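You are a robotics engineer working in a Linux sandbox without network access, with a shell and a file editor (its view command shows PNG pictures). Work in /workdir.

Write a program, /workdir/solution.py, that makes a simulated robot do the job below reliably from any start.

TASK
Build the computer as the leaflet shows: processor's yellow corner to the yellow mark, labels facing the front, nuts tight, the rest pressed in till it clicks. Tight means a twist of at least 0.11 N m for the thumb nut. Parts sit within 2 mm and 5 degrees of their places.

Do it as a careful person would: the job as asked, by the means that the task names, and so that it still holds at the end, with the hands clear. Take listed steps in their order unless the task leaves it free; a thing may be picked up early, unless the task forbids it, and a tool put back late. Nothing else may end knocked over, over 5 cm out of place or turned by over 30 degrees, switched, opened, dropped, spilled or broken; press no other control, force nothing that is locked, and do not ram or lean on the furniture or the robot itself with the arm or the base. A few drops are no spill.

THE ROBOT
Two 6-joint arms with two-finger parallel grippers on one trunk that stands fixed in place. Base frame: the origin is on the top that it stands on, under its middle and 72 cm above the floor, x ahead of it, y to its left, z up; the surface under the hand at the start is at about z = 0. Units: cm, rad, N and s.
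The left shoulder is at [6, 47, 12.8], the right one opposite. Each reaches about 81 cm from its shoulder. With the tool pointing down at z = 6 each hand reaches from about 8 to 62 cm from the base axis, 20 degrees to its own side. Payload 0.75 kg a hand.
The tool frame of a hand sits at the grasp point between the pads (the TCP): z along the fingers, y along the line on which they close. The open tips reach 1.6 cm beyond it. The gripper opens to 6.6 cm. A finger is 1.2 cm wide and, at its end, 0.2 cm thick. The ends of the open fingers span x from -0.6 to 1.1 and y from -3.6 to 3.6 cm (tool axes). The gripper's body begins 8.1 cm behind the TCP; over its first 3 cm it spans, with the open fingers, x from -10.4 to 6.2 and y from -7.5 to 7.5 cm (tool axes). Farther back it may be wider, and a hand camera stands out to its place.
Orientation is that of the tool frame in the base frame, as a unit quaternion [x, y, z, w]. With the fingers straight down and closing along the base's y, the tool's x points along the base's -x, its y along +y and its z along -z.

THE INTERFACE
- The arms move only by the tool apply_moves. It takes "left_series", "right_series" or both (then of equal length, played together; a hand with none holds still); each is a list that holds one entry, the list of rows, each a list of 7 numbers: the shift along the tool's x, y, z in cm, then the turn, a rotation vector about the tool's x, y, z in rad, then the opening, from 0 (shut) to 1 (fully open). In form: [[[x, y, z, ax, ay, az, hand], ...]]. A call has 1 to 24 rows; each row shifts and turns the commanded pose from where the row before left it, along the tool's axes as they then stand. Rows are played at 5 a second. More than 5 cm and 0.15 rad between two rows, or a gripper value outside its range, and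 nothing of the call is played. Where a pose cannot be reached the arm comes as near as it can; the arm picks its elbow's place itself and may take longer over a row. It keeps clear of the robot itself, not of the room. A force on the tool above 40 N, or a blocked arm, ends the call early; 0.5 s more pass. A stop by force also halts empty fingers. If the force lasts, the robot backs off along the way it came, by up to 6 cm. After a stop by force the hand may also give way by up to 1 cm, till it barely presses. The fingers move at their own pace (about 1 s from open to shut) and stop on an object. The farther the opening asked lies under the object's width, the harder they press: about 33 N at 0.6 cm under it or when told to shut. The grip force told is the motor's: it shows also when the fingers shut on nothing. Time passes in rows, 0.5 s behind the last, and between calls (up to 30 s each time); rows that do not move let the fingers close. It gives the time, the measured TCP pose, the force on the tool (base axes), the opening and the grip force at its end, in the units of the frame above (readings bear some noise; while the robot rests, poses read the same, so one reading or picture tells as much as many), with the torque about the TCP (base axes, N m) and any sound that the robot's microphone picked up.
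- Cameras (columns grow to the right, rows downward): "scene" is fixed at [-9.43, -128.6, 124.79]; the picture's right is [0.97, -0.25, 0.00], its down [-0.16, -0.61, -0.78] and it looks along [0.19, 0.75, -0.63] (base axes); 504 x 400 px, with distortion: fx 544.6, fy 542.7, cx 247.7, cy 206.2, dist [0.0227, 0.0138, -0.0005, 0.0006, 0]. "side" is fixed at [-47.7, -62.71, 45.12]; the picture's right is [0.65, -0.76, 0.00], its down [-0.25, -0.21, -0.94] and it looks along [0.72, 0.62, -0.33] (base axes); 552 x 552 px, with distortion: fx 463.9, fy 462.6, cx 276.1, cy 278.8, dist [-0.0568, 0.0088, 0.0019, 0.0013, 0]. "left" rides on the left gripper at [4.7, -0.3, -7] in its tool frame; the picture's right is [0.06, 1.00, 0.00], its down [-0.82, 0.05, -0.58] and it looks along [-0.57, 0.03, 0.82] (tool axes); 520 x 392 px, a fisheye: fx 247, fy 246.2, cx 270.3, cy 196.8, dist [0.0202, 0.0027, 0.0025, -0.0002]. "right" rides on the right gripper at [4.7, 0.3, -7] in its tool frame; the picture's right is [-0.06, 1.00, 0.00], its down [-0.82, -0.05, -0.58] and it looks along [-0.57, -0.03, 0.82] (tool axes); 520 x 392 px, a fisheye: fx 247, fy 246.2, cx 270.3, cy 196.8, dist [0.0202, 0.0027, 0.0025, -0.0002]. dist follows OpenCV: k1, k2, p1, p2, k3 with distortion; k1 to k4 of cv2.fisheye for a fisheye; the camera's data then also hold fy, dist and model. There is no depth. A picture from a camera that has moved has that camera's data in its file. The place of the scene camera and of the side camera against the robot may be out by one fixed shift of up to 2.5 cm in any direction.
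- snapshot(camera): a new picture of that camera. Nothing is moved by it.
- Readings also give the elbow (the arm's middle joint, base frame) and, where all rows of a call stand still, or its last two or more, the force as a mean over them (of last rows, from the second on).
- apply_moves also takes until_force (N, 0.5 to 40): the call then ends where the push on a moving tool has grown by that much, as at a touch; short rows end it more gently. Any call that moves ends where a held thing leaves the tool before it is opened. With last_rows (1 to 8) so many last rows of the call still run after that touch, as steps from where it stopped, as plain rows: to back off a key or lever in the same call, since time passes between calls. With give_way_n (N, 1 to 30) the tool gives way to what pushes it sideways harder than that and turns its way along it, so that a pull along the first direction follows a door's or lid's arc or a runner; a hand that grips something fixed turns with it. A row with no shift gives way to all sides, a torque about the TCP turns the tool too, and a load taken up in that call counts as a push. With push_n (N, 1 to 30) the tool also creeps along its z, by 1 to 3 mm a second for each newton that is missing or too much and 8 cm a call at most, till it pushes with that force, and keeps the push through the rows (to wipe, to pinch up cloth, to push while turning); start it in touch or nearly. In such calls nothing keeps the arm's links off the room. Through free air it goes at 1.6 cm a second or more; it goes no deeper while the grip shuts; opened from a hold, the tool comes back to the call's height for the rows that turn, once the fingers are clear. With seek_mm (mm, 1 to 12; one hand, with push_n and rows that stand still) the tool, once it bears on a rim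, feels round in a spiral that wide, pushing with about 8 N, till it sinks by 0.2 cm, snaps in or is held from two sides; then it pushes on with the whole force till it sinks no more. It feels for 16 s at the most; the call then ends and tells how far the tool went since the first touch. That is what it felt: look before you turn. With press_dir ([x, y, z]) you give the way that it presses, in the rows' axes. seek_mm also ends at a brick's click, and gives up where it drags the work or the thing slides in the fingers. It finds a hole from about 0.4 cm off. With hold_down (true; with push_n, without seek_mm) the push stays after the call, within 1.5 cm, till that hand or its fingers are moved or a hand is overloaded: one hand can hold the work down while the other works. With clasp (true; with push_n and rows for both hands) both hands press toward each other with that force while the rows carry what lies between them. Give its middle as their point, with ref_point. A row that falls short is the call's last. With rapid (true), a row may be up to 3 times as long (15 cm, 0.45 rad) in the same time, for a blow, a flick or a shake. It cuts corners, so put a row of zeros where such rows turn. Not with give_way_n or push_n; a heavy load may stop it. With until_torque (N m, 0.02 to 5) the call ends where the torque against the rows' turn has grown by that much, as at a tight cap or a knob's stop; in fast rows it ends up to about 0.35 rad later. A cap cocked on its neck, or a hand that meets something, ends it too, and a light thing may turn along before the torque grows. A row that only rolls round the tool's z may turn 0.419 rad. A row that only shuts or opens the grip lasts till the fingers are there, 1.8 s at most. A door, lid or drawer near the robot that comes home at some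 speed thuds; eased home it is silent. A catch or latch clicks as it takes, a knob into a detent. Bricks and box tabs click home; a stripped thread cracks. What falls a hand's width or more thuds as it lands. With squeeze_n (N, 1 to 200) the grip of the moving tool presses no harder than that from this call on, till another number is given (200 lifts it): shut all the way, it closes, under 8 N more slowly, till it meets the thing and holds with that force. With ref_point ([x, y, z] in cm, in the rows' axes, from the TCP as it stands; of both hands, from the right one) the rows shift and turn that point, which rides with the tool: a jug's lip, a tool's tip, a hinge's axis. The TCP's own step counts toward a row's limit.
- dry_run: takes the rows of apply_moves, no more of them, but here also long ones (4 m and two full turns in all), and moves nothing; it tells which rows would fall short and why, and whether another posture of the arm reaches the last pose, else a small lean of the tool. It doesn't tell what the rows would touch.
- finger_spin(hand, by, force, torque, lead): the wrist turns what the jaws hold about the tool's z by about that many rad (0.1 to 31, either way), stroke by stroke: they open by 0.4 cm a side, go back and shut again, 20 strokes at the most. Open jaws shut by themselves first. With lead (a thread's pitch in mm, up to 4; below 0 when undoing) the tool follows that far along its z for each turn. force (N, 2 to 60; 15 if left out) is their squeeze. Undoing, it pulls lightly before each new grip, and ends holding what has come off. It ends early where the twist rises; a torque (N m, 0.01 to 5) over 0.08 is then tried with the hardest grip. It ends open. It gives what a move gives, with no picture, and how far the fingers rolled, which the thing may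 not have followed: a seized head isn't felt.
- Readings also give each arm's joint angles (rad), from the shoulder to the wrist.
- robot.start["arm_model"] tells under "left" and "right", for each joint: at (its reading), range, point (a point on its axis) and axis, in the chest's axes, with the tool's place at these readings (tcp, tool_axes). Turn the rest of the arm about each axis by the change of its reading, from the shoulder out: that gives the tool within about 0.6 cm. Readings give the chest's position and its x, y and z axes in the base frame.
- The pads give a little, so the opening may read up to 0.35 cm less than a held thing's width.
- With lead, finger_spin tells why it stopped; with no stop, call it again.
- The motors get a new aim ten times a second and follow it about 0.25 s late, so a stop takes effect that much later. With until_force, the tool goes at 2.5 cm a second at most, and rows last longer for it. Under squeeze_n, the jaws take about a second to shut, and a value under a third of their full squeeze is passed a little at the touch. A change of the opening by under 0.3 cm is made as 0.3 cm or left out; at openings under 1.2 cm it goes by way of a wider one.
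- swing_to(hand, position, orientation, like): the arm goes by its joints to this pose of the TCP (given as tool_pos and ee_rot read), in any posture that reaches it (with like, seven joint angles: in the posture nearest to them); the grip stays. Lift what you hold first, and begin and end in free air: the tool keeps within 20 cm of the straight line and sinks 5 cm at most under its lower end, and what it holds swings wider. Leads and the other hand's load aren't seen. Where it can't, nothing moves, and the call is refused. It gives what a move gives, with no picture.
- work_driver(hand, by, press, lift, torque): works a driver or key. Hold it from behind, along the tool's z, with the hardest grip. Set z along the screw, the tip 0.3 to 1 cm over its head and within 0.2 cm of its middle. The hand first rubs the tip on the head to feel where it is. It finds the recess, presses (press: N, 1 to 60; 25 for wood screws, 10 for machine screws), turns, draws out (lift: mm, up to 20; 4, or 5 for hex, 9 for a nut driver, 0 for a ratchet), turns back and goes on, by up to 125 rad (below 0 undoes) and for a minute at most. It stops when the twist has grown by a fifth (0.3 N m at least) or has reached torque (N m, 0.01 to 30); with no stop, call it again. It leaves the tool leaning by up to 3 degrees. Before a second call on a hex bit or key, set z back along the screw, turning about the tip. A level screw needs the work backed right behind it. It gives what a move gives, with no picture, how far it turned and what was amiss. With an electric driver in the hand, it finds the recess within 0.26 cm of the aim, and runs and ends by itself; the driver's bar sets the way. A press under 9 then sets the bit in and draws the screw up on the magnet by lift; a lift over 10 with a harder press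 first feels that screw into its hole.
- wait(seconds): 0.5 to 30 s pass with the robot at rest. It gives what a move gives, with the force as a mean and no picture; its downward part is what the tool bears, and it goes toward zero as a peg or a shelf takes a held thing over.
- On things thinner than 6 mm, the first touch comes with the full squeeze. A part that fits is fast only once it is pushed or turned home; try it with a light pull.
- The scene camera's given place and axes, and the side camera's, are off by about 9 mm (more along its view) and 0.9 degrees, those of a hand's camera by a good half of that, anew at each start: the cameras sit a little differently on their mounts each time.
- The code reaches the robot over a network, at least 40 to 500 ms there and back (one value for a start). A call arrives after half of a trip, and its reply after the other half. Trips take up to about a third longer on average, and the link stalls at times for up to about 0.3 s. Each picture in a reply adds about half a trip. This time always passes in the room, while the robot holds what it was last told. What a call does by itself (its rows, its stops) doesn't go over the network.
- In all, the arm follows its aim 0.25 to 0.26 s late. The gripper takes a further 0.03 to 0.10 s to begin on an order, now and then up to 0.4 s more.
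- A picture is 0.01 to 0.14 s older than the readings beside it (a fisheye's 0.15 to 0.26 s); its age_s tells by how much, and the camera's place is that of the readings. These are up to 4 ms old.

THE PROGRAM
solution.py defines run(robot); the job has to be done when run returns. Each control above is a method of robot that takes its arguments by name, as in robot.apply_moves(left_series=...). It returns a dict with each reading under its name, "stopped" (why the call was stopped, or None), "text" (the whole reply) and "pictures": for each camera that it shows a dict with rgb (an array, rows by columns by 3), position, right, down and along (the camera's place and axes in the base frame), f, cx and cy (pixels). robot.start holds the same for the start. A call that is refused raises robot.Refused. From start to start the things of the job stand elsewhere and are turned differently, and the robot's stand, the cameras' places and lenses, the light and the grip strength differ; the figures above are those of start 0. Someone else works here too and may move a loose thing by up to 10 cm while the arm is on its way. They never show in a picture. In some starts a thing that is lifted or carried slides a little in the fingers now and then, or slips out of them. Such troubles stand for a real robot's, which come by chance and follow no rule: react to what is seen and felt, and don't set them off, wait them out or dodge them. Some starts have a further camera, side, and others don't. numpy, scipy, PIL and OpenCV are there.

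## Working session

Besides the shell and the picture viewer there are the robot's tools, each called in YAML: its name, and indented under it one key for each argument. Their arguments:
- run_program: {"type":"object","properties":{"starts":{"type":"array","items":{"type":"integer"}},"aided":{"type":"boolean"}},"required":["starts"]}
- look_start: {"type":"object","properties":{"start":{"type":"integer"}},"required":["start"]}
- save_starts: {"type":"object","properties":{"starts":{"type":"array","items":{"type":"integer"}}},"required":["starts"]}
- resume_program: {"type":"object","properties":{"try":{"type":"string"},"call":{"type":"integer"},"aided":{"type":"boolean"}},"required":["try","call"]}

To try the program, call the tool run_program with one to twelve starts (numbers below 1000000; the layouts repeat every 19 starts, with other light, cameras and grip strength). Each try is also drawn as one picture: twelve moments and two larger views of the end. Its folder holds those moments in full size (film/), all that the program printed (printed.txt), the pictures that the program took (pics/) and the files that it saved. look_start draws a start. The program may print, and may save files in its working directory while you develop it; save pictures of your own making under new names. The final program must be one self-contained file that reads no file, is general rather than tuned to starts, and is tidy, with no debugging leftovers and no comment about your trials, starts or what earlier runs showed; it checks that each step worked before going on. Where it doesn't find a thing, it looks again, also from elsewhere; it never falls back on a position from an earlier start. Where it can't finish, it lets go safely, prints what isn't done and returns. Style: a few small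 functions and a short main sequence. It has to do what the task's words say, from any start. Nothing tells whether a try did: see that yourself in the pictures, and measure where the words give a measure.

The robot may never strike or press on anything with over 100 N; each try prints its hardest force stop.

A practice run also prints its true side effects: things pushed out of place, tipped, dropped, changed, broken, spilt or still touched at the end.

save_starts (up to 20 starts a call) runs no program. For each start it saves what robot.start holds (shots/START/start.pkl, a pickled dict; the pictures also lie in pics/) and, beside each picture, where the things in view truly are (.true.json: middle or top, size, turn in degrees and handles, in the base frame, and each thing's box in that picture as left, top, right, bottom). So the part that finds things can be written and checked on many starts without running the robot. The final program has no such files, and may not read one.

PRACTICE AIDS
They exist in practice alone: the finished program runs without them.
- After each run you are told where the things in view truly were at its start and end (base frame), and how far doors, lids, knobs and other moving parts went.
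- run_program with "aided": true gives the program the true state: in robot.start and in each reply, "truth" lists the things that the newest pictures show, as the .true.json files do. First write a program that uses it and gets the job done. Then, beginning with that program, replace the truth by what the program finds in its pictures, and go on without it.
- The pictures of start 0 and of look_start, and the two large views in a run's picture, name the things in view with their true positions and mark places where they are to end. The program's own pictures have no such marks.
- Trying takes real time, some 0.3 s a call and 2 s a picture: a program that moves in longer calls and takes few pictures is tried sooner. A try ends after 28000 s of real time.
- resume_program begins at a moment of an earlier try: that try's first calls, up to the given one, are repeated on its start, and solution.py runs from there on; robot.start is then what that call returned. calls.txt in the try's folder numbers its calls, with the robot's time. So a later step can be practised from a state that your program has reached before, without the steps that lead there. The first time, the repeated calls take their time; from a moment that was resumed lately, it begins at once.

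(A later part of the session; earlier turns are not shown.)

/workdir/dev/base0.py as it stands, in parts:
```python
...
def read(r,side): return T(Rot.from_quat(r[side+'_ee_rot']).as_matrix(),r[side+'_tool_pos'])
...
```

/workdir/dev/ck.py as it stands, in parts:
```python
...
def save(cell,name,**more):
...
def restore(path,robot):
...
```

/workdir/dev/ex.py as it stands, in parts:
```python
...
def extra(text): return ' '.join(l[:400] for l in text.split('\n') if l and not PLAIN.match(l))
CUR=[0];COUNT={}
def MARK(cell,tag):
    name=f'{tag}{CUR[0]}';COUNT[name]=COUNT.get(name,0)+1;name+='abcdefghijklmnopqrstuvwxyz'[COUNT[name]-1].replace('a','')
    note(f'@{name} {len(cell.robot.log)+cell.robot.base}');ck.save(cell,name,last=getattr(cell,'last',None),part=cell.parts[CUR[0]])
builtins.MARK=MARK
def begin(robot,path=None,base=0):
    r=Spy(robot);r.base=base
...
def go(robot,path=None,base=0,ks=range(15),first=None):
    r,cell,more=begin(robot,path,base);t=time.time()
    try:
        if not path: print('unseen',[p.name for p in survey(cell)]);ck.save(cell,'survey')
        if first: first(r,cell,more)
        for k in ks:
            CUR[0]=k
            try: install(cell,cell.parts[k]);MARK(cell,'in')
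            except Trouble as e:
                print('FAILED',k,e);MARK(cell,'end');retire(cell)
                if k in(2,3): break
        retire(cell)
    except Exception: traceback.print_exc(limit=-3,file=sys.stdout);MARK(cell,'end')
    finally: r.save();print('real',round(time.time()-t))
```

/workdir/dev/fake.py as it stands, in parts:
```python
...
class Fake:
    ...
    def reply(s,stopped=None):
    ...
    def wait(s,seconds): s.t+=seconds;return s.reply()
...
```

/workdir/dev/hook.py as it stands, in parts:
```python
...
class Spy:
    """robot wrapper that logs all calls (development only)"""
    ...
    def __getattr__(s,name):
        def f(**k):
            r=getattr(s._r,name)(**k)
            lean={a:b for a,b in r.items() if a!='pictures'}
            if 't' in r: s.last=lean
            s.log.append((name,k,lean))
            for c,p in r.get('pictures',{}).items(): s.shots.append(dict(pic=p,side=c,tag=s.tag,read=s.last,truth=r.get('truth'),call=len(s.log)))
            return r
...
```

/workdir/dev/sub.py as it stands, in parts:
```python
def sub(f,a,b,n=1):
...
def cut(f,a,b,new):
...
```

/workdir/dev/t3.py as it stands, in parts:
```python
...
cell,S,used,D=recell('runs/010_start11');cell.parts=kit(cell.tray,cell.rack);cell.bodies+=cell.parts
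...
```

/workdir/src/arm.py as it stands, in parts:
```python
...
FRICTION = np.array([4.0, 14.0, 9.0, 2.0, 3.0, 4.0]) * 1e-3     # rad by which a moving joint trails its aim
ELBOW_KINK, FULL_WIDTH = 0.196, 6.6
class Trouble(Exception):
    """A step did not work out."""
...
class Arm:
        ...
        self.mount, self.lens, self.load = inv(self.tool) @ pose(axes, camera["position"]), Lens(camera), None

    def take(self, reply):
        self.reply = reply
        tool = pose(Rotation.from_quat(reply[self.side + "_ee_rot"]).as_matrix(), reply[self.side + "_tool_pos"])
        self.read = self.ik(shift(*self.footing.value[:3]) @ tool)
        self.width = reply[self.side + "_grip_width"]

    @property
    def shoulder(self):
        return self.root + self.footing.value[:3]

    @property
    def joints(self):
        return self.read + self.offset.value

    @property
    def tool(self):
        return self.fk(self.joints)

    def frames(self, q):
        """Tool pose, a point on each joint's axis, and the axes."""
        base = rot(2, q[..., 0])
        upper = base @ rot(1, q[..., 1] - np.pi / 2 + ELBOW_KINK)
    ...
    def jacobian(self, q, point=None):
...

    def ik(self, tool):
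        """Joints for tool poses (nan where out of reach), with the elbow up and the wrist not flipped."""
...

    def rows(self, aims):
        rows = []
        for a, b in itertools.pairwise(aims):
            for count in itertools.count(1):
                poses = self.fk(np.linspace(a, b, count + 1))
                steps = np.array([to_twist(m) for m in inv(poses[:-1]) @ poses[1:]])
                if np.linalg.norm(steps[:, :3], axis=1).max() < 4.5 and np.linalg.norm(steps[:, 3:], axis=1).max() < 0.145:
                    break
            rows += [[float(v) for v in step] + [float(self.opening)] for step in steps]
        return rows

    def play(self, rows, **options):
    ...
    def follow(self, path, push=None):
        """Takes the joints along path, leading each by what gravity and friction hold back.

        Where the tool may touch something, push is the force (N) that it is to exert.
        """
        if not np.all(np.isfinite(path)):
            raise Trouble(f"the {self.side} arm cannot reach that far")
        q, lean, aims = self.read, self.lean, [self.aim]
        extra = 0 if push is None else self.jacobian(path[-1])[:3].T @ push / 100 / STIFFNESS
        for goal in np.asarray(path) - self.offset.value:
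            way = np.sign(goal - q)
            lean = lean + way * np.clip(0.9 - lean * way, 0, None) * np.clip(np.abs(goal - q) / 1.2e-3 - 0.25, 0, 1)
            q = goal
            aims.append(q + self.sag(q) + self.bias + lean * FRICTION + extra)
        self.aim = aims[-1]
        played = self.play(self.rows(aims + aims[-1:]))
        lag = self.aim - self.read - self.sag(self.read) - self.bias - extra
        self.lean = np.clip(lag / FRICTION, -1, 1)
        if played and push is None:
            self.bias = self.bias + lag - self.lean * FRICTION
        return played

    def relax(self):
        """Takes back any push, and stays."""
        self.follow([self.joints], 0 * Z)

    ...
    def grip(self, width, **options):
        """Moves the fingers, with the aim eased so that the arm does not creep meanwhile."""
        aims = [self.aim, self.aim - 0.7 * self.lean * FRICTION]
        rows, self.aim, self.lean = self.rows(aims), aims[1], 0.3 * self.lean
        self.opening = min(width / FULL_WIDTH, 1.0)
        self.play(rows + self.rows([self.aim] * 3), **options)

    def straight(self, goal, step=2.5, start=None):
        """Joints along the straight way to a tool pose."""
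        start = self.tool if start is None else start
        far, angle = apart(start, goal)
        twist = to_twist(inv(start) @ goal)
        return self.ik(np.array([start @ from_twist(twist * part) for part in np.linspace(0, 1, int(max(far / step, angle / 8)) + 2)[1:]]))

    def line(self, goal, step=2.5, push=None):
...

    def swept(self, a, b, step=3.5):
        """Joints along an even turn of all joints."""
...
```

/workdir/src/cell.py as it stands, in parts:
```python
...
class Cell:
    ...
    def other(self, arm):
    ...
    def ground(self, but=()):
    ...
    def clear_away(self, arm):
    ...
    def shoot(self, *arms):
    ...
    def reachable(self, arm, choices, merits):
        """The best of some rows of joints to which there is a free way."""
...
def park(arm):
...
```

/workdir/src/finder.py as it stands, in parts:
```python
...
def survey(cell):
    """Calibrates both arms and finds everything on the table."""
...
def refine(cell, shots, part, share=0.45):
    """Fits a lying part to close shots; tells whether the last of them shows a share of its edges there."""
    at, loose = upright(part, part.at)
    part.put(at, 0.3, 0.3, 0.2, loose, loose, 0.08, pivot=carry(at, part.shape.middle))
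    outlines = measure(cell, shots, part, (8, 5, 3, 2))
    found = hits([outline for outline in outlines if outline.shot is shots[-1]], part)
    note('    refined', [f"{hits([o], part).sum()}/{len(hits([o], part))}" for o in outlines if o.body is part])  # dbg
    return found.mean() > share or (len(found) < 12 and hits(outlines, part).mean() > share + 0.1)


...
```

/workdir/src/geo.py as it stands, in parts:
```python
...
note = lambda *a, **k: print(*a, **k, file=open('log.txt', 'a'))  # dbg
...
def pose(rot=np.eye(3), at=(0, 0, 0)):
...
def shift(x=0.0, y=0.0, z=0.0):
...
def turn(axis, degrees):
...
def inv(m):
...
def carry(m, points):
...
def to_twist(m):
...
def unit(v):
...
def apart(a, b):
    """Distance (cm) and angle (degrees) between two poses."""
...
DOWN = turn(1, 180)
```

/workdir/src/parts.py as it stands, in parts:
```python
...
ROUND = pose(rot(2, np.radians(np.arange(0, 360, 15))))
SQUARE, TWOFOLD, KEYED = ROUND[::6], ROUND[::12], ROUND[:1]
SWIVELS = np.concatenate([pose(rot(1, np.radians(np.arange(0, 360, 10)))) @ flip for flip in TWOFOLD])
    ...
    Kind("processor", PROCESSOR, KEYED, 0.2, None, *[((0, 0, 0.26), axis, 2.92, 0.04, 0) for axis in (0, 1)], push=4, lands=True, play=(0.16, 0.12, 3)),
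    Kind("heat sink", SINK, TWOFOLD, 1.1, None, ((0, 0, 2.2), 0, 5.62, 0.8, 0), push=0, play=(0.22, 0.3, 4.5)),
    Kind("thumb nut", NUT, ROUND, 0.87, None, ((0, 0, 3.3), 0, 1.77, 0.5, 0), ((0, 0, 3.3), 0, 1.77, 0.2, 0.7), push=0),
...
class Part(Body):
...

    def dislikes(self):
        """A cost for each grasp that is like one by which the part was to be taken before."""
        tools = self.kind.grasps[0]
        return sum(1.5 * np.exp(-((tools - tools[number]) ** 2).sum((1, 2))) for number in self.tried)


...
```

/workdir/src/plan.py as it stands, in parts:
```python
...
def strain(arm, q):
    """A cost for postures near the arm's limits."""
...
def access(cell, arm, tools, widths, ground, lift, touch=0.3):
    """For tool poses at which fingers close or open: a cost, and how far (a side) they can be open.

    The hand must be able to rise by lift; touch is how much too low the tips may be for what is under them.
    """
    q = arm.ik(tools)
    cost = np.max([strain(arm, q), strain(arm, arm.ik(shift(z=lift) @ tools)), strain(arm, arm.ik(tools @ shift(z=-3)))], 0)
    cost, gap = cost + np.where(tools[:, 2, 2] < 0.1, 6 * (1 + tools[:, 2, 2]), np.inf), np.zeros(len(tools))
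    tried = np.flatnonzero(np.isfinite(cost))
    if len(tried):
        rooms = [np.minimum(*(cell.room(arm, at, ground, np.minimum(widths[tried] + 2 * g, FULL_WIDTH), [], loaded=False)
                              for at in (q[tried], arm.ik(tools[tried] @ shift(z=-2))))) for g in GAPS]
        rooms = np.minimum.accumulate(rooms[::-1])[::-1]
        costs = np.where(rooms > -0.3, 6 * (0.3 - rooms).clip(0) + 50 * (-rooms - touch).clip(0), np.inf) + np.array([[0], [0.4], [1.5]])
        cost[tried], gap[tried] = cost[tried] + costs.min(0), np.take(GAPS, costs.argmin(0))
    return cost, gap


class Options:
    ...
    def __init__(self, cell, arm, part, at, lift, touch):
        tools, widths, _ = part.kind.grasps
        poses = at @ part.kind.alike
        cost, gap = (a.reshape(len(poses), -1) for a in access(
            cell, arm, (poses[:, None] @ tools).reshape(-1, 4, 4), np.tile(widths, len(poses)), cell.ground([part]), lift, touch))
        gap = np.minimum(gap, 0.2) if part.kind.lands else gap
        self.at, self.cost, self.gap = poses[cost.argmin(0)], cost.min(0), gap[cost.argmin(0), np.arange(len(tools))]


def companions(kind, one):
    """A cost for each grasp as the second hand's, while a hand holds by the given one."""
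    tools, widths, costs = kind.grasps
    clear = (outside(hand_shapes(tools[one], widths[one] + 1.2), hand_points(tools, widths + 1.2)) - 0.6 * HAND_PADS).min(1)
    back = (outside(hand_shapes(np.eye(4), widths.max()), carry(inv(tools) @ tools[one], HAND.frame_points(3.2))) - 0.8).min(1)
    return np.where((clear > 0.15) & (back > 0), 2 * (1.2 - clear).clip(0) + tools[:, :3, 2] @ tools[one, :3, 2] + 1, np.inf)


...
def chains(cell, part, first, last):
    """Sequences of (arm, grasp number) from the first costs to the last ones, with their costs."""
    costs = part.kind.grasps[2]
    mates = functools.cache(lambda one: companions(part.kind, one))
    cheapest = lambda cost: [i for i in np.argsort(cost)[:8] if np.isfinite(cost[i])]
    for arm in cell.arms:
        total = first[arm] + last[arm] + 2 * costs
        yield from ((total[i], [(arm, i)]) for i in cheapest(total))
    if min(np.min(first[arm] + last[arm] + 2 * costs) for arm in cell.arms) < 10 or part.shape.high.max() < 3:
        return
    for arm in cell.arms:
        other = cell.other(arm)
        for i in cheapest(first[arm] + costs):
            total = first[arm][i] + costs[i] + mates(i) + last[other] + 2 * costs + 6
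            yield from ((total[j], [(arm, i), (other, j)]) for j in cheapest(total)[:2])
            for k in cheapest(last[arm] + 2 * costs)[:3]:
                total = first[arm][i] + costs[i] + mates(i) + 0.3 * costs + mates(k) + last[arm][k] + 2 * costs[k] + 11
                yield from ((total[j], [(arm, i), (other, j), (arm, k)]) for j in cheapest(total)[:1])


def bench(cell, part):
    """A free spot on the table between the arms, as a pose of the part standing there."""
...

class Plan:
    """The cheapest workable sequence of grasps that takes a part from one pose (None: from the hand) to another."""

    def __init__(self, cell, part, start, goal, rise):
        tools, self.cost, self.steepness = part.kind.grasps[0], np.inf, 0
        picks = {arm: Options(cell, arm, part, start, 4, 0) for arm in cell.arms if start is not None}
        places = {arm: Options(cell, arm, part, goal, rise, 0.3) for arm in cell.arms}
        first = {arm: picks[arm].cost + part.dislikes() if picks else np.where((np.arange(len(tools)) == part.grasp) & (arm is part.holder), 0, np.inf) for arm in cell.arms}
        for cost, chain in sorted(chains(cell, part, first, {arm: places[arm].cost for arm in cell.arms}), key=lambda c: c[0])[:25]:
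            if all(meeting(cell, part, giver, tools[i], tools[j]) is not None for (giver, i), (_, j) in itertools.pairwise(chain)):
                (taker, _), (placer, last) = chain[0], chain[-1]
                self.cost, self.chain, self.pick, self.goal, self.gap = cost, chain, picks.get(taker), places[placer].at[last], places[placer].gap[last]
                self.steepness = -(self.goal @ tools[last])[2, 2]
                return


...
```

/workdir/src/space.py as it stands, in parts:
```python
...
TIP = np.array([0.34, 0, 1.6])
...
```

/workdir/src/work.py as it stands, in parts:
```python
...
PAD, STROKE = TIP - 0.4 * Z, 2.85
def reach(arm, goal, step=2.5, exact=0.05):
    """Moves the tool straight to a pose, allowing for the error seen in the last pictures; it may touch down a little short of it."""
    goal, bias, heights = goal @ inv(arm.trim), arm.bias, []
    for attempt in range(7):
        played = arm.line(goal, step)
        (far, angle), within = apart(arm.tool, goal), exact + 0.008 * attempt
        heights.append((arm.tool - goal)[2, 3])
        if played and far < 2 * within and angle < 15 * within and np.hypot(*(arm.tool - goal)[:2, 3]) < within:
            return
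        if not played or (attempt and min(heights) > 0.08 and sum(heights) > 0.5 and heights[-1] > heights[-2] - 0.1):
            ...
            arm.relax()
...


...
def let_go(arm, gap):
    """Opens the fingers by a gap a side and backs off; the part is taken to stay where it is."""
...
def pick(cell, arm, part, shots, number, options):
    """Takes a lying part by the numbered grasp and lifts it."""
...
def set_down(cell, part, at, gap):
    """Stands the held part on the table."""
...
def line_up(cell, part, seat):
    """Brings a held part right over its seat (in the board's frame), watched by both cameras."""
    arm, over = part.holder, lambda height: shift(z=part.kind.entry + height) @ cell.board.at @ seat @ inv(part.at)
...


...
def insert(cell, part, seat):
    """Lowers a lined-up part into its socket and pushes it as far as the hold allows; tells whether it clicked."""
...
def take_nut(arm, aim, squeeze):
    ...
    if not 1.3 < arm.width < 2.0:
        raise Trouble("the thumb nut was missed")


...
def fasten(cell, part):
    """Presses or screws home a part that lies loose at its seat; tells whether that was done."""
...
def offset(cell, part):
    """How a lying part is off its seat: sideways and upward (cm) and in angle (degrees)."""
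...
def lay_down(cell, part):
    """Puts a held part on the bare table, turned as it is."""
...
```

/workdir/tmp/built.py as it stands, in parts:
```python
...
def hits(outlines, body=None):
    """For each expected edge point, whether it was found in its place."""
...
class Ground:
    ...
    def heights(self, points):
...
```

```bash
cd /workdir/dev; cat > e.py <<'E'
from sub import *
# arm
sub('arm.py','''    def rows(self, aims):''','''    def scatter(self, q):
        """By how much (rad) the joints' aims vary from one command to the next; most where the arm is stretched."""
        return 0.07 * np.linalg.norm(np.linalg.pinv(self.jacobian(q))[:, :3], axis=1)

    def rows(self, aims):''')
sub('arm.py','''self.bias = self.bias + lag - self.lean * FRICTION''','''self.bias = self.bias + (lag - self.lean * FRICTION) / (1 + (self.scatter(path[-1]) / 0.006) ** 2)''')
sub('arm.py','''        self.follow([self.joints], 0 * Z)''','''        self.lean = np.zeros(6)
        self.follow([self.joints], 0 * Z)''')
cut('arm.py','''        """Moves the fingers, with''','''    def straight''','''        self.opening = min(width / FULL_WIDTH, 1.0)
        self.play(self.rows([self.aim] * 4), **options)

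''')
# parts
sub('parts.py','((0, 0, 2.2), 0, 5.62, 0.8, 0)','((0, 0, 2.6), 0, 5.62, 0.7, 0)')
sub('parts.py','''    def dislikes(self):''','''    @property
    def grasps(self):
        """The ways to hold it, with the one in use as it truly is."""
        tools, widths, costs = self.kind.grasps
        used = (np.arange(len(tools)) == self.grasp) & (self.holder is not None)
        return np.where(used[:, None, None], inv(self.at), tools), widths, costs

    def dislikes(self):''')
# plan
sub('plan.py','rooms > -0.3,','rooms > -0.3 - touch / 2,')
sub('plan.py','tools, widths, _ = part.kind.grasps','tools, widths, _ = part.grasps')
sub('plan.py','def companions(kind, one)','def companions(part, one)')
sub('plan.py','tools, widths, costs = kind.grasps','tools, widths, costs = part.grasps')
sub('plan.py','companions(part.kind, one)','companions(part, one)')
sub('plan.py','= part.kind.grasps[0], np.inf, 0','= part.grasps[0], np.inf, 0')
sub('plan.py','''class Plan:''','''def resting(cell, part):
    """A pose on the bare table to which the hand can take its part, as upright as may be."""
    arm, shape = part.holder, part.shape
    turned = (ROUND[:, None] @ np.r_[KEYED, pose((DOWN @ SWIVELS[:36] @ part.at)[:, :3, :3])]).reshape(-1, 4, 4) @ shift(*-shape.middle)
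    poses = bench(cell, part) @ pose(at=np.outer(-carry(turned, shape.corners)[..., 2].min(1), Z)) @ turned
    costs = access(cell, arm, poses @ inv(part.at), np.full(len(poses), arm.width), cell.ground([part]), 4)[0] + 8 * np.arccos(poses[:, 2, 2].clip(-1, 1))
    if not np.isfinite(costs.min()):
        raise Trouble(f"no place to put the {part.name} down")
    return poses[costs.argmin()]


class Plan:''')
# work
cut('work.py','''    goal, bias, heights =''','''            note('    blocked\'''','''    goal, bias, heights = goal @ inv(arm.trim), arm.bias, []
    slack = np.clip(30 * arm.scatter(arm.joints)[2] - 0.12, 0, 0.2)
    for attempt in range(7):
        played = arm.line(goal, step)
        (far, angle), within = apart(arm.tool, goal), exact + 0.008 * attempt
        heights.append((arm.tool - goal)[2, 3] - slack)
        if played and far < 2 * within + slack / 2 and angle < 15 * within and np.hypot(*(arm.tool - goal)[:2, 3]) < within:
            return
        if not played or (attempt and min(heights) > 0.08 and sum(heights) > 0.5 and heights[-1] > heights[-2] - 0.1):
''')
sub('work.py','''    tools = shift(z=4) @ bench(cell, part) @ ROUND @ inv(part.at)
    cell.clear_away(cell.other(arm))
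    cell.go(arm, cell.reachable(arm, arm.ik(tools), -strain(arm, arm.ik(tools))))
''','''    cell.clear_away(cell.other(arm))
    cell.go(arm, arm.ik(shift(z=4) @ resting(cell, part) @ inv(part.at)))
''')
cut('work.py','def lay_down','def recover','')
sub('work.py','lay_down(cell, part)','set_down(cell, part, resting(cell, part), 0.5)')
sub('work.py','lay_down(cell, arm.load)','set_down(cell, arm.load, resting(cell, arm.load), 0.5)')
sub('work.py','''    cell.go(arm, arm.ik(over(1.6)))
''','''    planned = inv(part.at) @ shift(*TIP) if part.slid else part.kind.grasps[0][part.grasp] @ shift(*TIP)
    cell.go(arm, arm.ik(over(1.6)))
''') if 0 else None
sub('work.py','''def line_up(cell, part, seat):
    """Brings a held part right over its seat (in the board's frame), watched by both cameras."""''','''def check_hold(part, planned):
    """Makes sure that a part sits in the hand about as by the planned grasp."""
    slide, angle = apart(planned @ shift(*TIP), inv(part.at) @ shift(*TIP))
    if slide > 0.8 or angle > 11:
        raise Trouble(f"the {part.name} has slid in the fingers")


def line_up(cell, part, seat, planned):
    """Brings a held part right over its seat (in the board's frame), watched by both cameras."""''')
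sub('work.py','''        off = to_twist(inv(over(0.35)''','''        check_hold(part, planned)
        off = to_twist(inv(over(0.35)''')
sub('work.py','''    if not part.holder:
        pick(''','''    planned = part.grasps[0][plan.chain[-1][1]]
    if not part.holder:
        pick(''')
sub('work.py','''    if not final:
        set_down''','''    check_hold(part, planned)
    if not final:
        set_down''')
sub('work.py','''    line_up(cell, part, seat)
''','''    line_up(cell, part, seat, planned)
''')
sub('work.py','''    clicked, part.presses = insert(cell, part, seat), 0
    let_go(part.holder, plan.gap)
    mark(cell, 'let')  # dbg
    return clicked or fasten(cell, part)''','''    arm, part.presses = part.holder, 0
    insert(cell, part, seat)
    let_go(arm, plan.gap)
    mark(cell, 'let')  # dbg
    return (arm.clicked and part.kind.presser is not None) or fasten(cell, part)''')
sub('work.py','''as the hold allows; tells whether it clicked."""''','''as the hold allows."""''')
sub('work.py','''did not go in")
    return arm.clicked
''','''did not go in")
''')
cut('work.py','''    if apart(arm.tool, aim)[0] > 0.12:''','def twist_tight','''    for attempt in range(4):
        off = (arm.tool - aim)[:3, 3]
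        if attempt or np.hypot(*off[:2]) > 0.14 or abs(off[2]) > 0.28:
            reach(arm, aim, 1.0, 0.09)
        if abs((arm.tool - aim)[2, 3]) < 0.4:
            arm.grip(0, squeeze_n=squeeze)
            if 1.55 < arm.width < 2.0:
                return
            arm.grip(2.7)
    raise Trouble("the thumb nut was missed")


''')
sub('work.py','(shift(z=4.45) @ DOWN)[None]','(shift(z=NUT_GRIP) @ DOWN)[None]')
sub('work.py','part.seat[2, 3] - 4.45','part.seat[2, 3] - NUT_GRIP')
sub('work.py','PAD, STROKE = TIP - 0.4 * Z, 2.85','PAD, STROKE, NUT_GRIP = TIP - 0.4 * Z, 2.85, 4.75')
sub('work.py','arm.line(shift(z=head[2, 3] - 0.06 - arm.tool[2, 3]) @ arm.tool, push=-1.5 * Z)','arm.line(shift(z=-0.06) @ arm.tool, push=-2 * Z)')
sub('work.py','''    jammed = part.presses''','''    if part.presses > 1 and part.kind.presser and np.all(np.less((aside, up, angle), (0.2, 0.15, 5))):
        return True
    jammed = part.presses''')
# finder
sub('finder.py','''def refine(cell, shots, part, share=0.45):
    """Fits a lying part to close shots; tells whether the last of them shows a share of its edges there."""''','''def refine(cell, shots, part):
    """Fits a lying part to close shots; gives the share of its edges that they show there, all of them and the last."""''')
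sub('finder.py','''    return found.mean() > share or (len(found) < 12 and hits(outlines, part).mean() > share + 0.1)''','''    return hits(outlines, part).mean(), found.mean() if len(found) > 12 else hits(outlines, part).mean() - 0.1''')
sub('finder.py','''refine(cell, shots[::-1], part, 0.55) and refine(cell, shots, part, 0.55):''','''refine(cell, shots, part)[0] > 0.55:''')
sub('finder.py','''merit > 0 and refine(cell, shots, part):''','''merit > 0 and refine(cell, shots, part)[1] > 0.45:''')
sub('work.py','''if not refine(cell, shots + cell.shoot(arm), part) or''','''if refine(cell, shots + cell.shoot(arm), part)[1] < 0.45 or''')
E
python e.py; python - <<'E'
s=open('/workdir/dev/ex.py').read()
s=s.replace("""def MARK(cell,tag):
""","""class Cap(Exception): pass
LIMIT=dict(troubles=5,minutes=40);T0=time.time()
def MARK(cell,tag):
""").replace("""part=cell.parts[CUR[0]])
""","""part=cell.parts[CUR[0]])
    if tag=='trouble' and (COUNT[f'{tag}{CUR[0]}']>=LIMIT['troubles'] or time.time()-T0>60*LIMIT['minutes']): raise Cap(name)
""").replace("""    except Exception: traceback""","""    except Cap as e: print('CAPPED at',e)
    except Exception: traceback""")
open('/workdir/dev/ex.py','w').write(s)
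s=open('/workdir/dev/hook.py').read()
s=s.replace("""            r=getattr(s._r,name)(**k)
""","""            if len(s.log)>2600: raise RuntimeError('too many calls')
            r=getattr(s._r,name)(**k)
""")
open('/workdir/dev/hook.py','w').write(s)
E
cd /workdir; grep -n "refine(" src/*.py; cat > solution.py <<'E'
import sys; sys.path.insert(0,'/workdir/dev')
from ex import *
def run(robot): go(robot)
E
python -c "
import solution"; cat dev/t3.py | head -30
```

```text
src/finder.py:166:def refine(cell, shots, part):
src/finder.py:225:            if part.grasp is not None and refine(cell, shots, part)[0] > 0.55:
src/finder.py:236:            if merit > 0 and refine(cell, shots, part)[1] > 0.45:
src/work.py:86:    if refine(cell, shots + cell.shoot(arm), part)[1] < 0.45 or np.linalg.norm(carry(part.at, part.shape.middle) - middle) > 0.6:
from lab import *
from finder import *
cell,S,used,D=recell('runs/010_start11');cell.parts=kit(cell.tray,cell.rack);cell.bodies+=cell.parts
T=[s for s in S if s.tag=='table'];study(cell,used,T)
ev=[Evidence(s,staged(s,known(cell))) for s in T];p=cell.parts[0];g=cell.ground()
print(np.round(seeds(ev,BEEPER,g,14),1).tolist())
pt=np.array([17.5,-42.1,.6]);f=match(ev,BEEPER,scattered(BEEPER,pt,g,KEYED),.2,(0,0,.3),g);print(f[0][:3,3],f[1],judge(cell,ev,p,*f)[0])
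ims=[]
for v,_ in seeing(ev,pt,5):
    r,c,_=v.at(carry(inv(v.camera),pt));ims.append(cv2.resize(np.repeat((v.gains[INDEX['black'],max(r-12,0):r+13,max(c-12,0):c+13,None]*40+128).astype(np.uint8),3,2),(260,260),interpolation=0))
tile([view(v.shot,pt,5,cell.bodies,260) for v,_ in seeing(ev,pt,5)]+ims,5)
```

run_program:
  starts: [20,21]

```text
start 20: the program ran to its end; ended at 768 s after 419 calls; force stops 0; side effects: none; picture: runs/044_start20/film.png
truly, at the start (base frame, cm): processor middle [28.3, -19.8, 1.5], turned -13.0 degrees; heat sink middle [49.9, -27.0, 1.8], turned 70.0 degrees; thumb nut middle [34.4, -18.1, 2.6], turned -93.0 degrees; thumb nut middle [34.2, -21.6, 2.6], turned -93.0 degrees; thumb nut middle [34.0, -25.1, 2.6], turned -93.0 degrees; thumb nut middle [33.8, -28.6, 2.6], turned -93.0 degrees; cooling fan middle [24.6, -32.6, 1.4], turned -4.0 degrees; memory stick middle [34.8, 34.8, 2.3], turned -12.0 degrees; memory stick middle [33.9, 30.4, 2.3], turned -12.0 degrees; graphics card middle [36.9, 44.7, 4.1], turned -102.0 degrees; network card middle [47.6, 27.6, 0.6], turned 128.0 degrees; disk drive middle [37.6, -32.8, 5.6], turned -93.0 degrees; disk drive middle [42.2, -33.0, 5.6], turned -93.0 degrees; coin cell middle [27.9, -24.5, 1.5], turned -93.0 degrees; beeper middle [14.5, -32.9, 0.6], turned -143.0 degrees; mainboard frame middle [33.8, 4.0, 2.5], turned -90.0 degrees
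truly, at the end (base frame, cm): processor middle [35.6, 4.6, 2.5], turned -90.0 degrees; heat sink middle [35.7, 4.7, 4.4], turned -90.0 degrees; thumb nut middle [34.4, -18.1, 2.6], turned -93.0 degrees; thumb nut middle [34.2, -21.6, 2.6], turned -93.0 degrees; thumb nut middle [34.0, -25.1, 2.6], turned -93.0 degrees; thumb nut middle [38.6, 0.0, 5.8], turned -34.0 degrees; cooling fan middle [24.6, -32.6, 1.4], turned -4.0 degrees; memory stick middle [34.8, 34.8, 2.3], turned -12.0 degrees; memory stick middle [33.9, 30.4, 2.3], turned -12.0 degrees; graphics card middle [36.9, 44.7, 4.1], turned -102.0 degrees; network card middle [47.6, 27.6, 0.6], turned 128.0 degrees; disk drive middle [37.6, -32.8, 5.6], turned -93.0 degrees; disk drive middle [42.2, -33.0, 5.6], turned -93.0 degrees; coin cell middle [27.2, 16.7, 2.4], turned -64.0 degrees; beeper middle [25.8, 13.7, 2.6], turned 65.0 degrees; mainboard frame middle [33.8, 4.0, 2.5], turned -90.0 degrees
unseen []
thumb nut: trying again, as no way to get at the thumb nut
thumb nut: trying again, as no way to get at the thumb nut
thumb nut: trying again, as no way to get at the thumb nut
thumb nut: trying again, as no way to get at the thumb nut
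thumb nut: trying again, as no way to get at the thumb nut
CAPPED at trouble4e
real 377

start 21: the program ran to its end; ended at 1183 s after 614 calls; force stops 0; side effects: none; picture: runs/044_start21/film.png
truly, at the start (base frame, cm): processor middle [28.3, -21.1, 1.5], turned -9.0 degrees; heat sink middle [44.1, -20.7, 2.3], turned -76.0 degrees; thumb nut middle [34.2, -19.0, 2.6], turned -89.0 degrees; thumb nut middle [34.3, -22.5, 2.6], turned -89.0 degrees; thumb nut middle [34.3, -26.0, 2.6], turned -89.0 degrees; thumb nut middle [34.3, -29.5, 2.6], turned -89.0 degrees; cooling fan middle [14.3, -18.0, 0.8], turned 150.0 degrees; memory stick middle [26.5, 33.7, 2.3], turned -10.0 degrees; memory stick middle [25.7, 29.3, 2.3], turned -10.0 degrees; graphics card middle [28.3, 43.7, 4.1], turned -100.0 degrees; network card middle [47.1, 13.7, 0.4], turned 90.0 degrees; disk drive middle [38.4, -33.5, 5.6], turned -89.0 degrees; disk drive middle [43.0, -33.5, 5.6], turned -89.0 degrees; coin cell middle [28.2, -25.9, 1.5], turned -89.0 degrees; beeper middle [11.7, -31.3, 0.6], turned -145.0 degrees; mainboard frame middle [33.8, 4.0, 2.5], turned -90.0 degrees
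truly, at the end (base frame, cm): processor middle [35.5, 4.7, 2.5], turned -90.0 degrees; heat sink middle [35.4, 4.8, 4.4], turned 90.0 degrees; thumb nut middle [34.2, -19.0, 2.6], turned -90.0 degrees; thumb nut middle [34.3, -22.5, 2.6], turned -90.0 degrees; thumb nut middle [34.3, -26.0, 2.6], turned -90.0 degrees; thumb nut middle [38.5, 0.1, 5.3], turned -44.0 degrees; cooling fan middle [14.3, -18.0, 0.8], turned 150.0 degrees; memory stick middle [26.5, 33.7, 2.3], turned -10.0 degrees; memory stick middle [25.7, 29.3, 2.3], turned -10.0 degrees; graphics card middle [28.3, 43.7, 4.1], turned -100.0 degrees; network card middle [47.1, 13.7, 0.4], turned 90.0 degrees; disk drive middle [38.4, -33.5, 5.6], turned -90.0 degrees; disk drive middle [43.0, -33.4, 5.6], turned -90.0 degrees; coin cell middle [27.1, 16.8, 2.4], turned 121.0 degrees; beeper middle [25.7, 13.8, 2.6], turned 50.0 degrees; mainboard frame middle [33.7, 4.1, 2.5], turned -90.0 degrees
unseen []
thumb nut: trying again, as the thumb nut did not go in
thumb nut: trying again, as the thumb nut did not go in
thumb nut: trying again, as the thumb nut did not go in
thumb nut: trying again, as the left hand was held up
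thumb nut: trying again, as the left hand was held up
CAPPED at trouble4e
real 556
```

```bash
cd /workdir; for r in 044_start20 044_start21; do grep -v "carrier\|refined\|merits" runs/$r/log.txt | cut -c1-230 ; echo; done; cd dev; python - <<'E'
from lab import *
from work import *
import ck
for r in('044_start20','044_start21','042_start5','042_start6','041_start14','040_start3'):
    cell,m=ck.restore(f'/workdir/runs/{r}/survey.ck',None)
    for a in cell.arms:
        q=a.ik(cell.board.at@shift(4.8,-4,3.39+4.75)@DOWN)
        print(r,a.side,a.shoulder.round(1),np.round(a.links,1),(q-a.offset.value).round(2),a.offset.value.round(3),cell.board.at[:2,3].round(1))
E
```

```text
beeper r 3.5 tilt 20 
    held 24 25 [0.01 0.32 0.43] [1.18 0.01 0.  ]
  lined 1 [-0.02  0.04  0.11] [-0.4  0.2  0. ]
@over0 126
    entered [-0.03 -0.05  0.27]  0N [-0.01 -0.    0.27]    4N [-0.01 -0.02  0.28]    8N [-0.01 -0.03  0.27]    12N [-0.02 -0.02  0.26]  
@let0 134
  0N [-0.01  0.01  0.02]    4N [-0.02  0.02 -0.07] CLICK 
@in0 147
coin cell r 2.8 tilt 10 relay
    held 40 57 [0.   0.15 0.04] [-0.48  0.   -0.02]
coin cell l 14.1 tilt 10 
    held 37 50 [-0.   -0.04  0.07] [-0.94  0.    0.01]
  lined 2 [-0.06 -0.03 -0.06] [-0.2  0.3 -0.2]
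@over1 226
    entered [-0.03 -0.    0.31]
@let1 230
  0N [-0.04  0.12  0.13]    4N [-0.08  0.14  0.02] CLICK 
@in1 244
processor r 0.4 tilt 10 
    held 161 185 [0.   0.13 0.24] [-0.85 -0.12 -0.34]
  lined 2 [-0.05 -0.04  0.06] [-0.1 -0.3  0.1]
@over2 288
    entered [-0.05 -0.1   0.11]  0N [ 0.04 -0.05  0.1 ]    4N [ 0.02 -0.02 -0.02]    4N [ 0.02 -0.02 -0.02]  
@let2 295
  seen [0.04 0.   0.81]
@in2 304
heat sink r 0.8 tilt 20 
    held 181 299 [-0.   -0.29  1.86] [-0.5  -0.18 -0.18]
    held 174 344 [-0.   -0.29  1.85] [-0.46 -0.25 -0.21]
    held 183 331 [-0.01 -0.29  1.85] [-0.51 -0.1  -0.28]
  lined 1 [-0.02 -0.04  0.1 ] [-0.1 -0.   0.4]
@over3 339
    entered [-0.07 -0.1   0.39]  0N [-0.01  0.09  0.22]    0N [-0.06 -0.01 -0.04]    0N [-0.03  0.01 -0.04]  
@let3 346
  seen [ 0.1  -0.29  2.26]
@in3 353
thumb nut r 0.2 tilt 10 
    held 23 41 [-0.   -0.03  2.66] [-0.46 -0.05  0.  ]
    held 10 18 [ 0.   -0.    2.62] [-0.71 -0.02 -0.01]
  lined 2 [-0.04 -0.04 -0.02] [-0.1 -0.   0.3]
@over4 398
    entered [-0.01  0.03  0.59]  0N [-0.02 -0.01  0.49]    0N [-0.01  0.    0.49]  
@let4 404
!! no way to get at the thumb nut [None, None]
@trouble4 404
!! no way to get at the thumb nut [None, None]
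@trouble4b 404
!! no way to get at the thumb nut [None, None]
@trouble4c 404
  seen [0.05 0.45 0.16]
!! no way to get at the thumb nut [None, None]
@trouble4d 412
  seen [0.06 0.45 0.07]
!! no way to get at the thumb nut [None, None]
@trouble4e 419

beeper r 3.4 tilt 30 
    held 25 26 [0.   0.16 0.71] [-0.17  0.01 -0.  ]
    held 13 31 [0.   0.16 0.71] [-0.2   0.01 -0.  ]
    held 12 30 [0.   0.16 0.71] [-0.18  0.01 -0.  ]
  lined 2 [-0.02 -0.04 -0.06] [ 0.  -0.1 -0. ]
@over0 135
    entered [0.   0.03 0.04]  0N [0.01 0.04 0.04]    4N [0.01 0.04 0.03]    8N [0.01 0.06 0.03]    12N [0.01 0.05 0.03]  
@let0 143
  0N [-0.03 -0.13  0.07] CLICK 
@in0 156
coin cell r 2.9 tilt 10 relay
    held 29 47 [-0.02  0.05  0.  ] [-0.8   0.04  0.  ]
coin cell l 7.3 tilt 10 
    blocked [0.33 0.33] [ 0.05 -0.04  0.33] None
    held 35 43 [-0.01 -0.02  0.29] [ 0.04  0.02 -0.  ]
  lined 2 [ 0.06 -0.02 -0.01] [-0.2 -0.4 -0. ]
@over1 231
    entered [-0.03 -0.06  0.19]
@let1 235
  0N [-0.01 -0.02  0.18] CLICK 
@in1 248
processor r 0.5 tilt 10 
    held 163 186 [ 0.   -0.11  0.23] [-1.14 -0.12 -0.15]
  lined 1 [ 0.04  0.03 -0.05] [-0.1  0.   0. ]
@over2 290
    entered [0.03 0.1  0.11]  0N [0.03 0.07 0.09]    4N [0.02 0.06 0.07]  
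@let2 296
  seen [0.01 0.02 0.78]
@in2 305
heat sink r 0.7 tilt 20 
    held 255 362 [-0.   -0.34  1.69] [-0.05  0.27 -0.03]
    held 204 354 [-0.   -0.34  1.69] [-0.07  0.37 -0.07]
  lined 1 [ 0.02  0.02 -0.11] [-0.1 -0.1  0.1]
@over3 339
    entered [-0.05 -0.03  0.87]  0N [-0.08 -0.04  0.71]    0N [-0.06 -0.02  0.72]  
@let3 345
  seen [0.1  0.02 0.88]
@in3 353
thumb nut r 0.3 tilt 10 
    held 31 40 [ 0.   -0.24  2.93] [-0.66 -0.1   0.01]
  lined 1 [ 0.05  0.01 -0.02] [ 0.8 -0.3  0. ]
@over4 398
    entered [0.04 0.03 0.88]  0N [0.04 0.01 0.8 ]  
!! the thumb nut did not go in [None, None]
@trouble4 402
    held 63 65 [ 0.   -0.16  2.83] [-0.31 -0.06  0.03]
thumb nut r 0.2 tilt 10 
  lined 2 [-0.02 -0.   -0.13] [-0.  -0.2  0.1]
@over4b 432
    entered [0.03 0.05 0.9 ]  0N [-0.1   0.25  1.08]  
!! the thumb nut did not go in [None, None]
@trouble4b 436
    held 72 73 [ 0.   -0.14  3.1 ] [0.14 0.02 0.03]
thumb nut r 0.1 tilt 10 
    held 17 31 [-0.   -0.15  3.13] [0.23 0.1  0.03]
  lined 1 [ 0.02 -0.03  0.02] [-0.4 -0.3  0.1]
@over4c 460
    entered [ 0.03 -0.02  0.72]  0N [ 0.03 -0.03  0.73]  
!! the thumb nut did not go in [None, None]
@trouble4c 464
thumb nut l 0.2 tilt 10 
    held 35 37 [-0.01  0.02  2.96] [-1.61  0.32  0.01]
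  lined 1 [ 0.01 -0.03  0.1 ] [-0.3  0.1 -0.1]
@over4d 513
    entered [-0.06  0.04  0.5 ]  0N [-0.05  0.05  0.51]  
@let4 518
    0 2.8 0.02    1 2.8 -0.23    2 2.8 0.03    3 2.8 -0.14    4 2.8 -0.23    5 2.8 0.47    6 1.4 -0.23    blocked [0.65 1.16] [ 0.04 -0.08  1.34] None
!! the left hand was held up [None, None]
@trouble4d 586
    0 -2.8 -0.10    blocked [0.69 1.03] [ 0.1  -0.1   1.21] None
!! the left hand was held up [None, None]
@trouble4e 614

044_start20 left [ 6.1 47.1 12.7] [30.6 30.  20. ] [-0.98  0.91  0.63  0.03  1.6  -0.94] [ 0.016 -0.008 -0.002 -0.032  0.021 -0.028] [33.8  4. ]
044_start20 right [  6.  -47.2  12.9] [30.6 30.  20. ] [ 0.97  0.92  0.59 -0.01  1.64  0.92] [-0.003 -0.005  0.006  0.012 -0.015  0.04 ] [33.8  4. ]
044_start21 left [ 6.  47.1 13. ] [30.6 30.  20. ] [-0.95  0.89  0.65 -0.04  1.61 -0.98] [-0.     0.     0.012  0.037 -0.014  0.018] [34.1  4.5]
044_start21 right [  6.  -47.   12.9] [30.6 30.  20. ] [ 0.96  0.94  0.54 -0.    1.69  0.97] [ 0.007  0.009 -0.006  0.004 -0.031 -0.021] [34.1  4.5]
042_start5 left [ 5.9 47.3 12.9] [30.6 30.  20. ] [-0.98  0.92  0.61  0.03  1.63 -0.95] [ 0.002 -0.004  0.005 -0.028 -0.007 -0.012] [33.4  3.9]
042_start5 right [  6.1 -47.3  12.8] [30.6 30.  20. ] [ 1.    0.89  0.66 -0.04  1.54  0.94] [-0.022 -0.    -0.009  0.04   0.065  0.039] [33.4  3.9]
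042_start6 left [ 5.9 47.  12.8] [30.6 30.  20. ] [-1.07   nan   nan   nan   nan   nan] [-0.013 -0.003  0.002  0.031 -0.026  0.048] [29.1 -1. ]
042_start6 right [  6.  -47.   12.9] [30.6 30.  20. ] [ 1.    0.57  1.23 -0.02  1.34  0.94] [-0.011 -0.005  0.004  0.017 -0.001  0.05 ] [29.1 -1. ]
041_start14 left [ 6. 47. 13.] [30.6 30.  20. ] [-0.95  0.86  0.69 -0.07  1.56 -0.96] [-0.015  0.007  0.003  0.064  0.021 -0.012] [33.5  4.3]
041_start14 right [  6.  -47.1  12.9] [30.6 30.  20. ] [ 0.98  0.92  0.59 -0.02  1.63  1.04] [-0.003 -0.003  0.001  0.022  0.004 -0.077] [33.5  4.3]Traceback (most recent call last):
  File "<stdin>", line 5, in <module>
  File "/workdir/dev/ck.py", line 23, in restore
    cell,more=U(open(path,'rb')).load()
                ~~~~^^^^^^^^^^^
FileNotFoundError: [Errno 2] No such file or directory: '/workdir/runs/040_start3/survey.ck'
```

```bash
cd /workdir; cat > solution.py <<'E'
import sys; sys.path.insert(0,'/workdir/dev')
from ex import *
def run(robot):
    r=Spy(robot);L,arm=Arm(r,'left'),Arm(r,'right')
    L.follow(L.swept(L.joints,L.ik(park(L))))
    q0=np.array([.995,.80,.62,-.04,1.56,0])
    arm.follow(arm.swept(arm.joints,q0));print(arm.tool[:3,3]);arm.relax()
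    R=unit(arm.tool[:3,3]-20*arm.tool[:3,2]-arm.shoulder)
    def err():
        J=arm.jacobian(arm.read);w=-np.r_[np.array(arm.reply['right_contact_force'])/100,arm.reply['right_wrist_torque']]
        true=arm.read+J.T@w/STIFFNESS
        return (arm.fk(true)-arm.fk(arm.aim))[:3,3]@R
    def series(name,f,n=8):
        out=[]
        for i in range(n): f(i);out.append((err()*10,(arm.tool[2,3]-z0)*10))
        print(name,'radial mm',np.array(out)[:,0].round(1),'z mm',np.array(out)[:,1].round(0))
    z0=arm.tool[2,3];zero=[0.]*6+[1.]
    def rows(v,n=1,**o): arm.play([[float(x) for x in v]+[1.]]*n+[zero]*2,**o)
    series('zero',lambda i:rows([0]*6))
    series('roll 1e-3',lambda i:rows([0,0,0,0,0,1e-3*(-1)**i]))
    series('x 1e-3',lambda i:rows([1e-3*(-1)**i,0,0,0,0,0]))
    series('x 1e-2',lambda i:rows([1e-2*(-1)**i,0,0,0,0,0]))
    series('z .1',lambda i:rows([0,0,.1*(-1)**i,0,0,0]))
    series('roll .03',lambda i:rows([0,0,0,0,0,.03*(-1)**i]))
    series('roll .4',lambda i:rows([0,0,0,0,0,.4*(-1)**i]))
    series('roll .4x6',lambda i:rows([0,0,0,0,0,.4*(-1)**i],6))
    series('roll .1x20',lambda i:rows([0,0,0,0,0,.1*(-1)**i],20))
    series('roll rapid',lambda i:rows([0,0,0,0,0,.44*(-1)**i],5,rapid=True))
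    series('roll torque',lambda i:rows([0,0,0,0,0,.4*(-1)**i],6,until_torque=1))
    T=arm.fk(arm.aim)
    def swing(i):
        M=shift(*-arm.footing.value[:3])@T@turn(2,100*(i%2))
        arm.take(r.swing_to(hand='right',position=M[:3,3].tolist(),orientation=Rotation.from_matrix(M[:3,:3]).as_quat().tolist()))
        arm.take(r.wait(seconds=.5))
    series('swing',swing);print(extra(r.log[-2][2]['text']))
    def spin(i):
        arm.take(r.finger_spin(hand='right',by=1.5*(-1)**i));print(extra(arm.reply['text'])[:200],arm.read[5].round(2)) if i<2 else 0
    series('spin',spin,6)
    r.save()
E
python -c "import solution"
```

```text
(no output)
```

run_program:
  starts: [0]

```text
start 0: the program ran to its end; ended at 202 s after 113 calls; force stops 0; side effects: none; picture: runs/045_start0/film.png
truly, at the start (base frame, cm): processor middle [23.2, -18.5, 1.5], turned -13.0 degrees; heat sink middle [45.1, -31.8, 1.8], turned -60.0 degrees; thumb nut middle [29.3, -16.8, 2.6], turned -93.0 degrees; thumb nut middle [29.2, -20.3, 2.6], turned -93.0 degrees; thumb nut middle [29.0, -23.8, 2.6], turned -93.0 degrees; thumb nut middle [28.8, -27.3, 2.6], turned -93.0 degrees; cooling fan middle [9.3, -20.4, 0.8], turned -150.0 degrees; memory stick middle [27.7, 35.3, 2.3], turned 0.0 degrees; memory stick middle [27.7, 30.8, 2.3], turned 0.0 degrees; graphics card middle [27.8, 45.5, 4.1], turned -90.0 degrees; network card middle [24.3, 41.4, 1.7], turned 160.0 degrees; disk drive middle [32.6, -31.5, 5.6], turned -93.0 degrees; disk drive middle [37.2, -31.7, 5.6], turned -93.0 degrees; coin cell middle [22.9, -23.3, 1.5], turned -93.0 degrees; beeper middle [14.6, -30.2, 0.6], turned 24.0 degrees; mainboard frame middle [28.8, 4.0, 2.5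], turned -90.0 degrees
truly, at the end (base frame, cm): processor middle [23.2, -18.5, 1.5], turned -13.0 degrees; heat sink middle [45.1, -31.8, 1.8], turned -60.0 degrees; thumb nut middle [29.3, -16.8, 2.6], turned -93.0 degrees; thumb nut middle [29.2, -20.3, 2.6], turned -93.0 degrees; thumb nut middle [29.0, -23.8, 2.6], turned -93.0 degrees; thumb nut middle [28.8, -27.3, 2.6], turned -93.0 degrees; cooling fan middle [9.3, -20.4, 0.8], turned -150.0 degrees; memory stick middle [27.7, 35.3, 2.3], turned 0.0 degrees; memory stick middle [27.7, 30.8, 2.3], turned 0.0 degrees; graphics card middle [27.8, 45.5, 4.1], turned -90.0 degrees; network card middle [24.3, 41.4, 1.7], turned 160.0 degrees; disk drive middle [32.6, -31.5, 5.6], turned -93.0 degrees; disk drive middle [37.2, -31.7, 5.6], turned -93.0 degrees; coin cell middle [22.9, -23.3, 1.5], turned -93.0 degrees; beeper middle [14.6, -30.2, 0.6], turned 24.0 degrees; mainboard frame middle [28.8, 4.0, 2.5], turned -90.0 degrees
[38.05  1.74 14.44]
zero radial mm [-24.  -23.2 -22.3 -21.2 -19.6 -19.8 -18.2 -18.9] z mm [0. 0. 0. 0. 0. 0. 0. 0.]
roll 1e-3 radial mm [ 5.   8.3  7.7  6.1  5.2 -3.  -2.9 -4.1] z mm [2. 4. 4. 4. 4. 4. 4. 4.]
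x 1e-3 radial mm [-4.6 -4.4 -3.9 -4.7 -5.2 -5.1 -4.8 -4. ] z mm [4. 4. 4. 4. 4. 4. 4. 4.]
x 1e-2 radial mm [-4.3 13.9 -2.8 -4.4  4.7  4.2  2.8 16.7] z mm [4. 7. 7. 7. 7. 7. 7. 8.]
z .1 radial mm [ -9.1  -0.2 -11.2  -2.7  -5.9   3.6   3.1   2. ] z mm [8. 8. 7. 7. 7. 7. 7. 7.]
roll .03 radial mm [ 16.6   4.9   3.  -20.2   7.6 -10.7 -20.    3.7] z mm [ 8.  7.  2.  2.  2.  2. -2.  1.]
roll .4 radial mm [  7.2   9.1 -22.5  -9.8   4.8  12.9 -12.5 -16.4] z mm [2. 3. 2. 0. 2. 5. 3. 3.]
roll .4x6 radial mm [-22.2 -17.8  -1.9   1.    9.3 -23.2   8.3  -1.6] z mm [-2.  2.  2.  3.  3. -1.  4.  3.]
roll .1x20 radial mm [  3.3   4.  -11.8  15.3   5.   11.1  -9.6  -6. ] z mm [ 3. -1.  7.  7.  1.  4.  7.  5.]
roll rapid radial mm [-18.4   9.3  -8.3  -4.8 -16.2  10.5  -0.7  -1.7] z mm [ 4.  3.  2.  4.  4.  4. -1. -2.]
roll torque radial mm [-16.8 -22.7 -12.7  -8.3   7.3   8.4  -0.5   9.5] z mm [ 2.  0. -4.  1.  3.  3.  2.  4.]
swing radial mm [ -5.8 -20.6 -25.6   2.3 -11.9 -14.4 -26.1  -9. ] z mm [ 4.  1. -1.  2. -1. -0. -2. -1.]

fingers rolled: 0.0 strokes: 0 stopped: the jaws are shut, and hold nothing 1.74
fingers rolled: 0.0 strokes: 0 stopped: the jaws are shut, and hold nothing 1.74
spin radial mm [ -9.   -9.8 -10.   -9.6  -9.4 -10.4] z mm [-1. -0.  0.  1.  1.  1.]
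```

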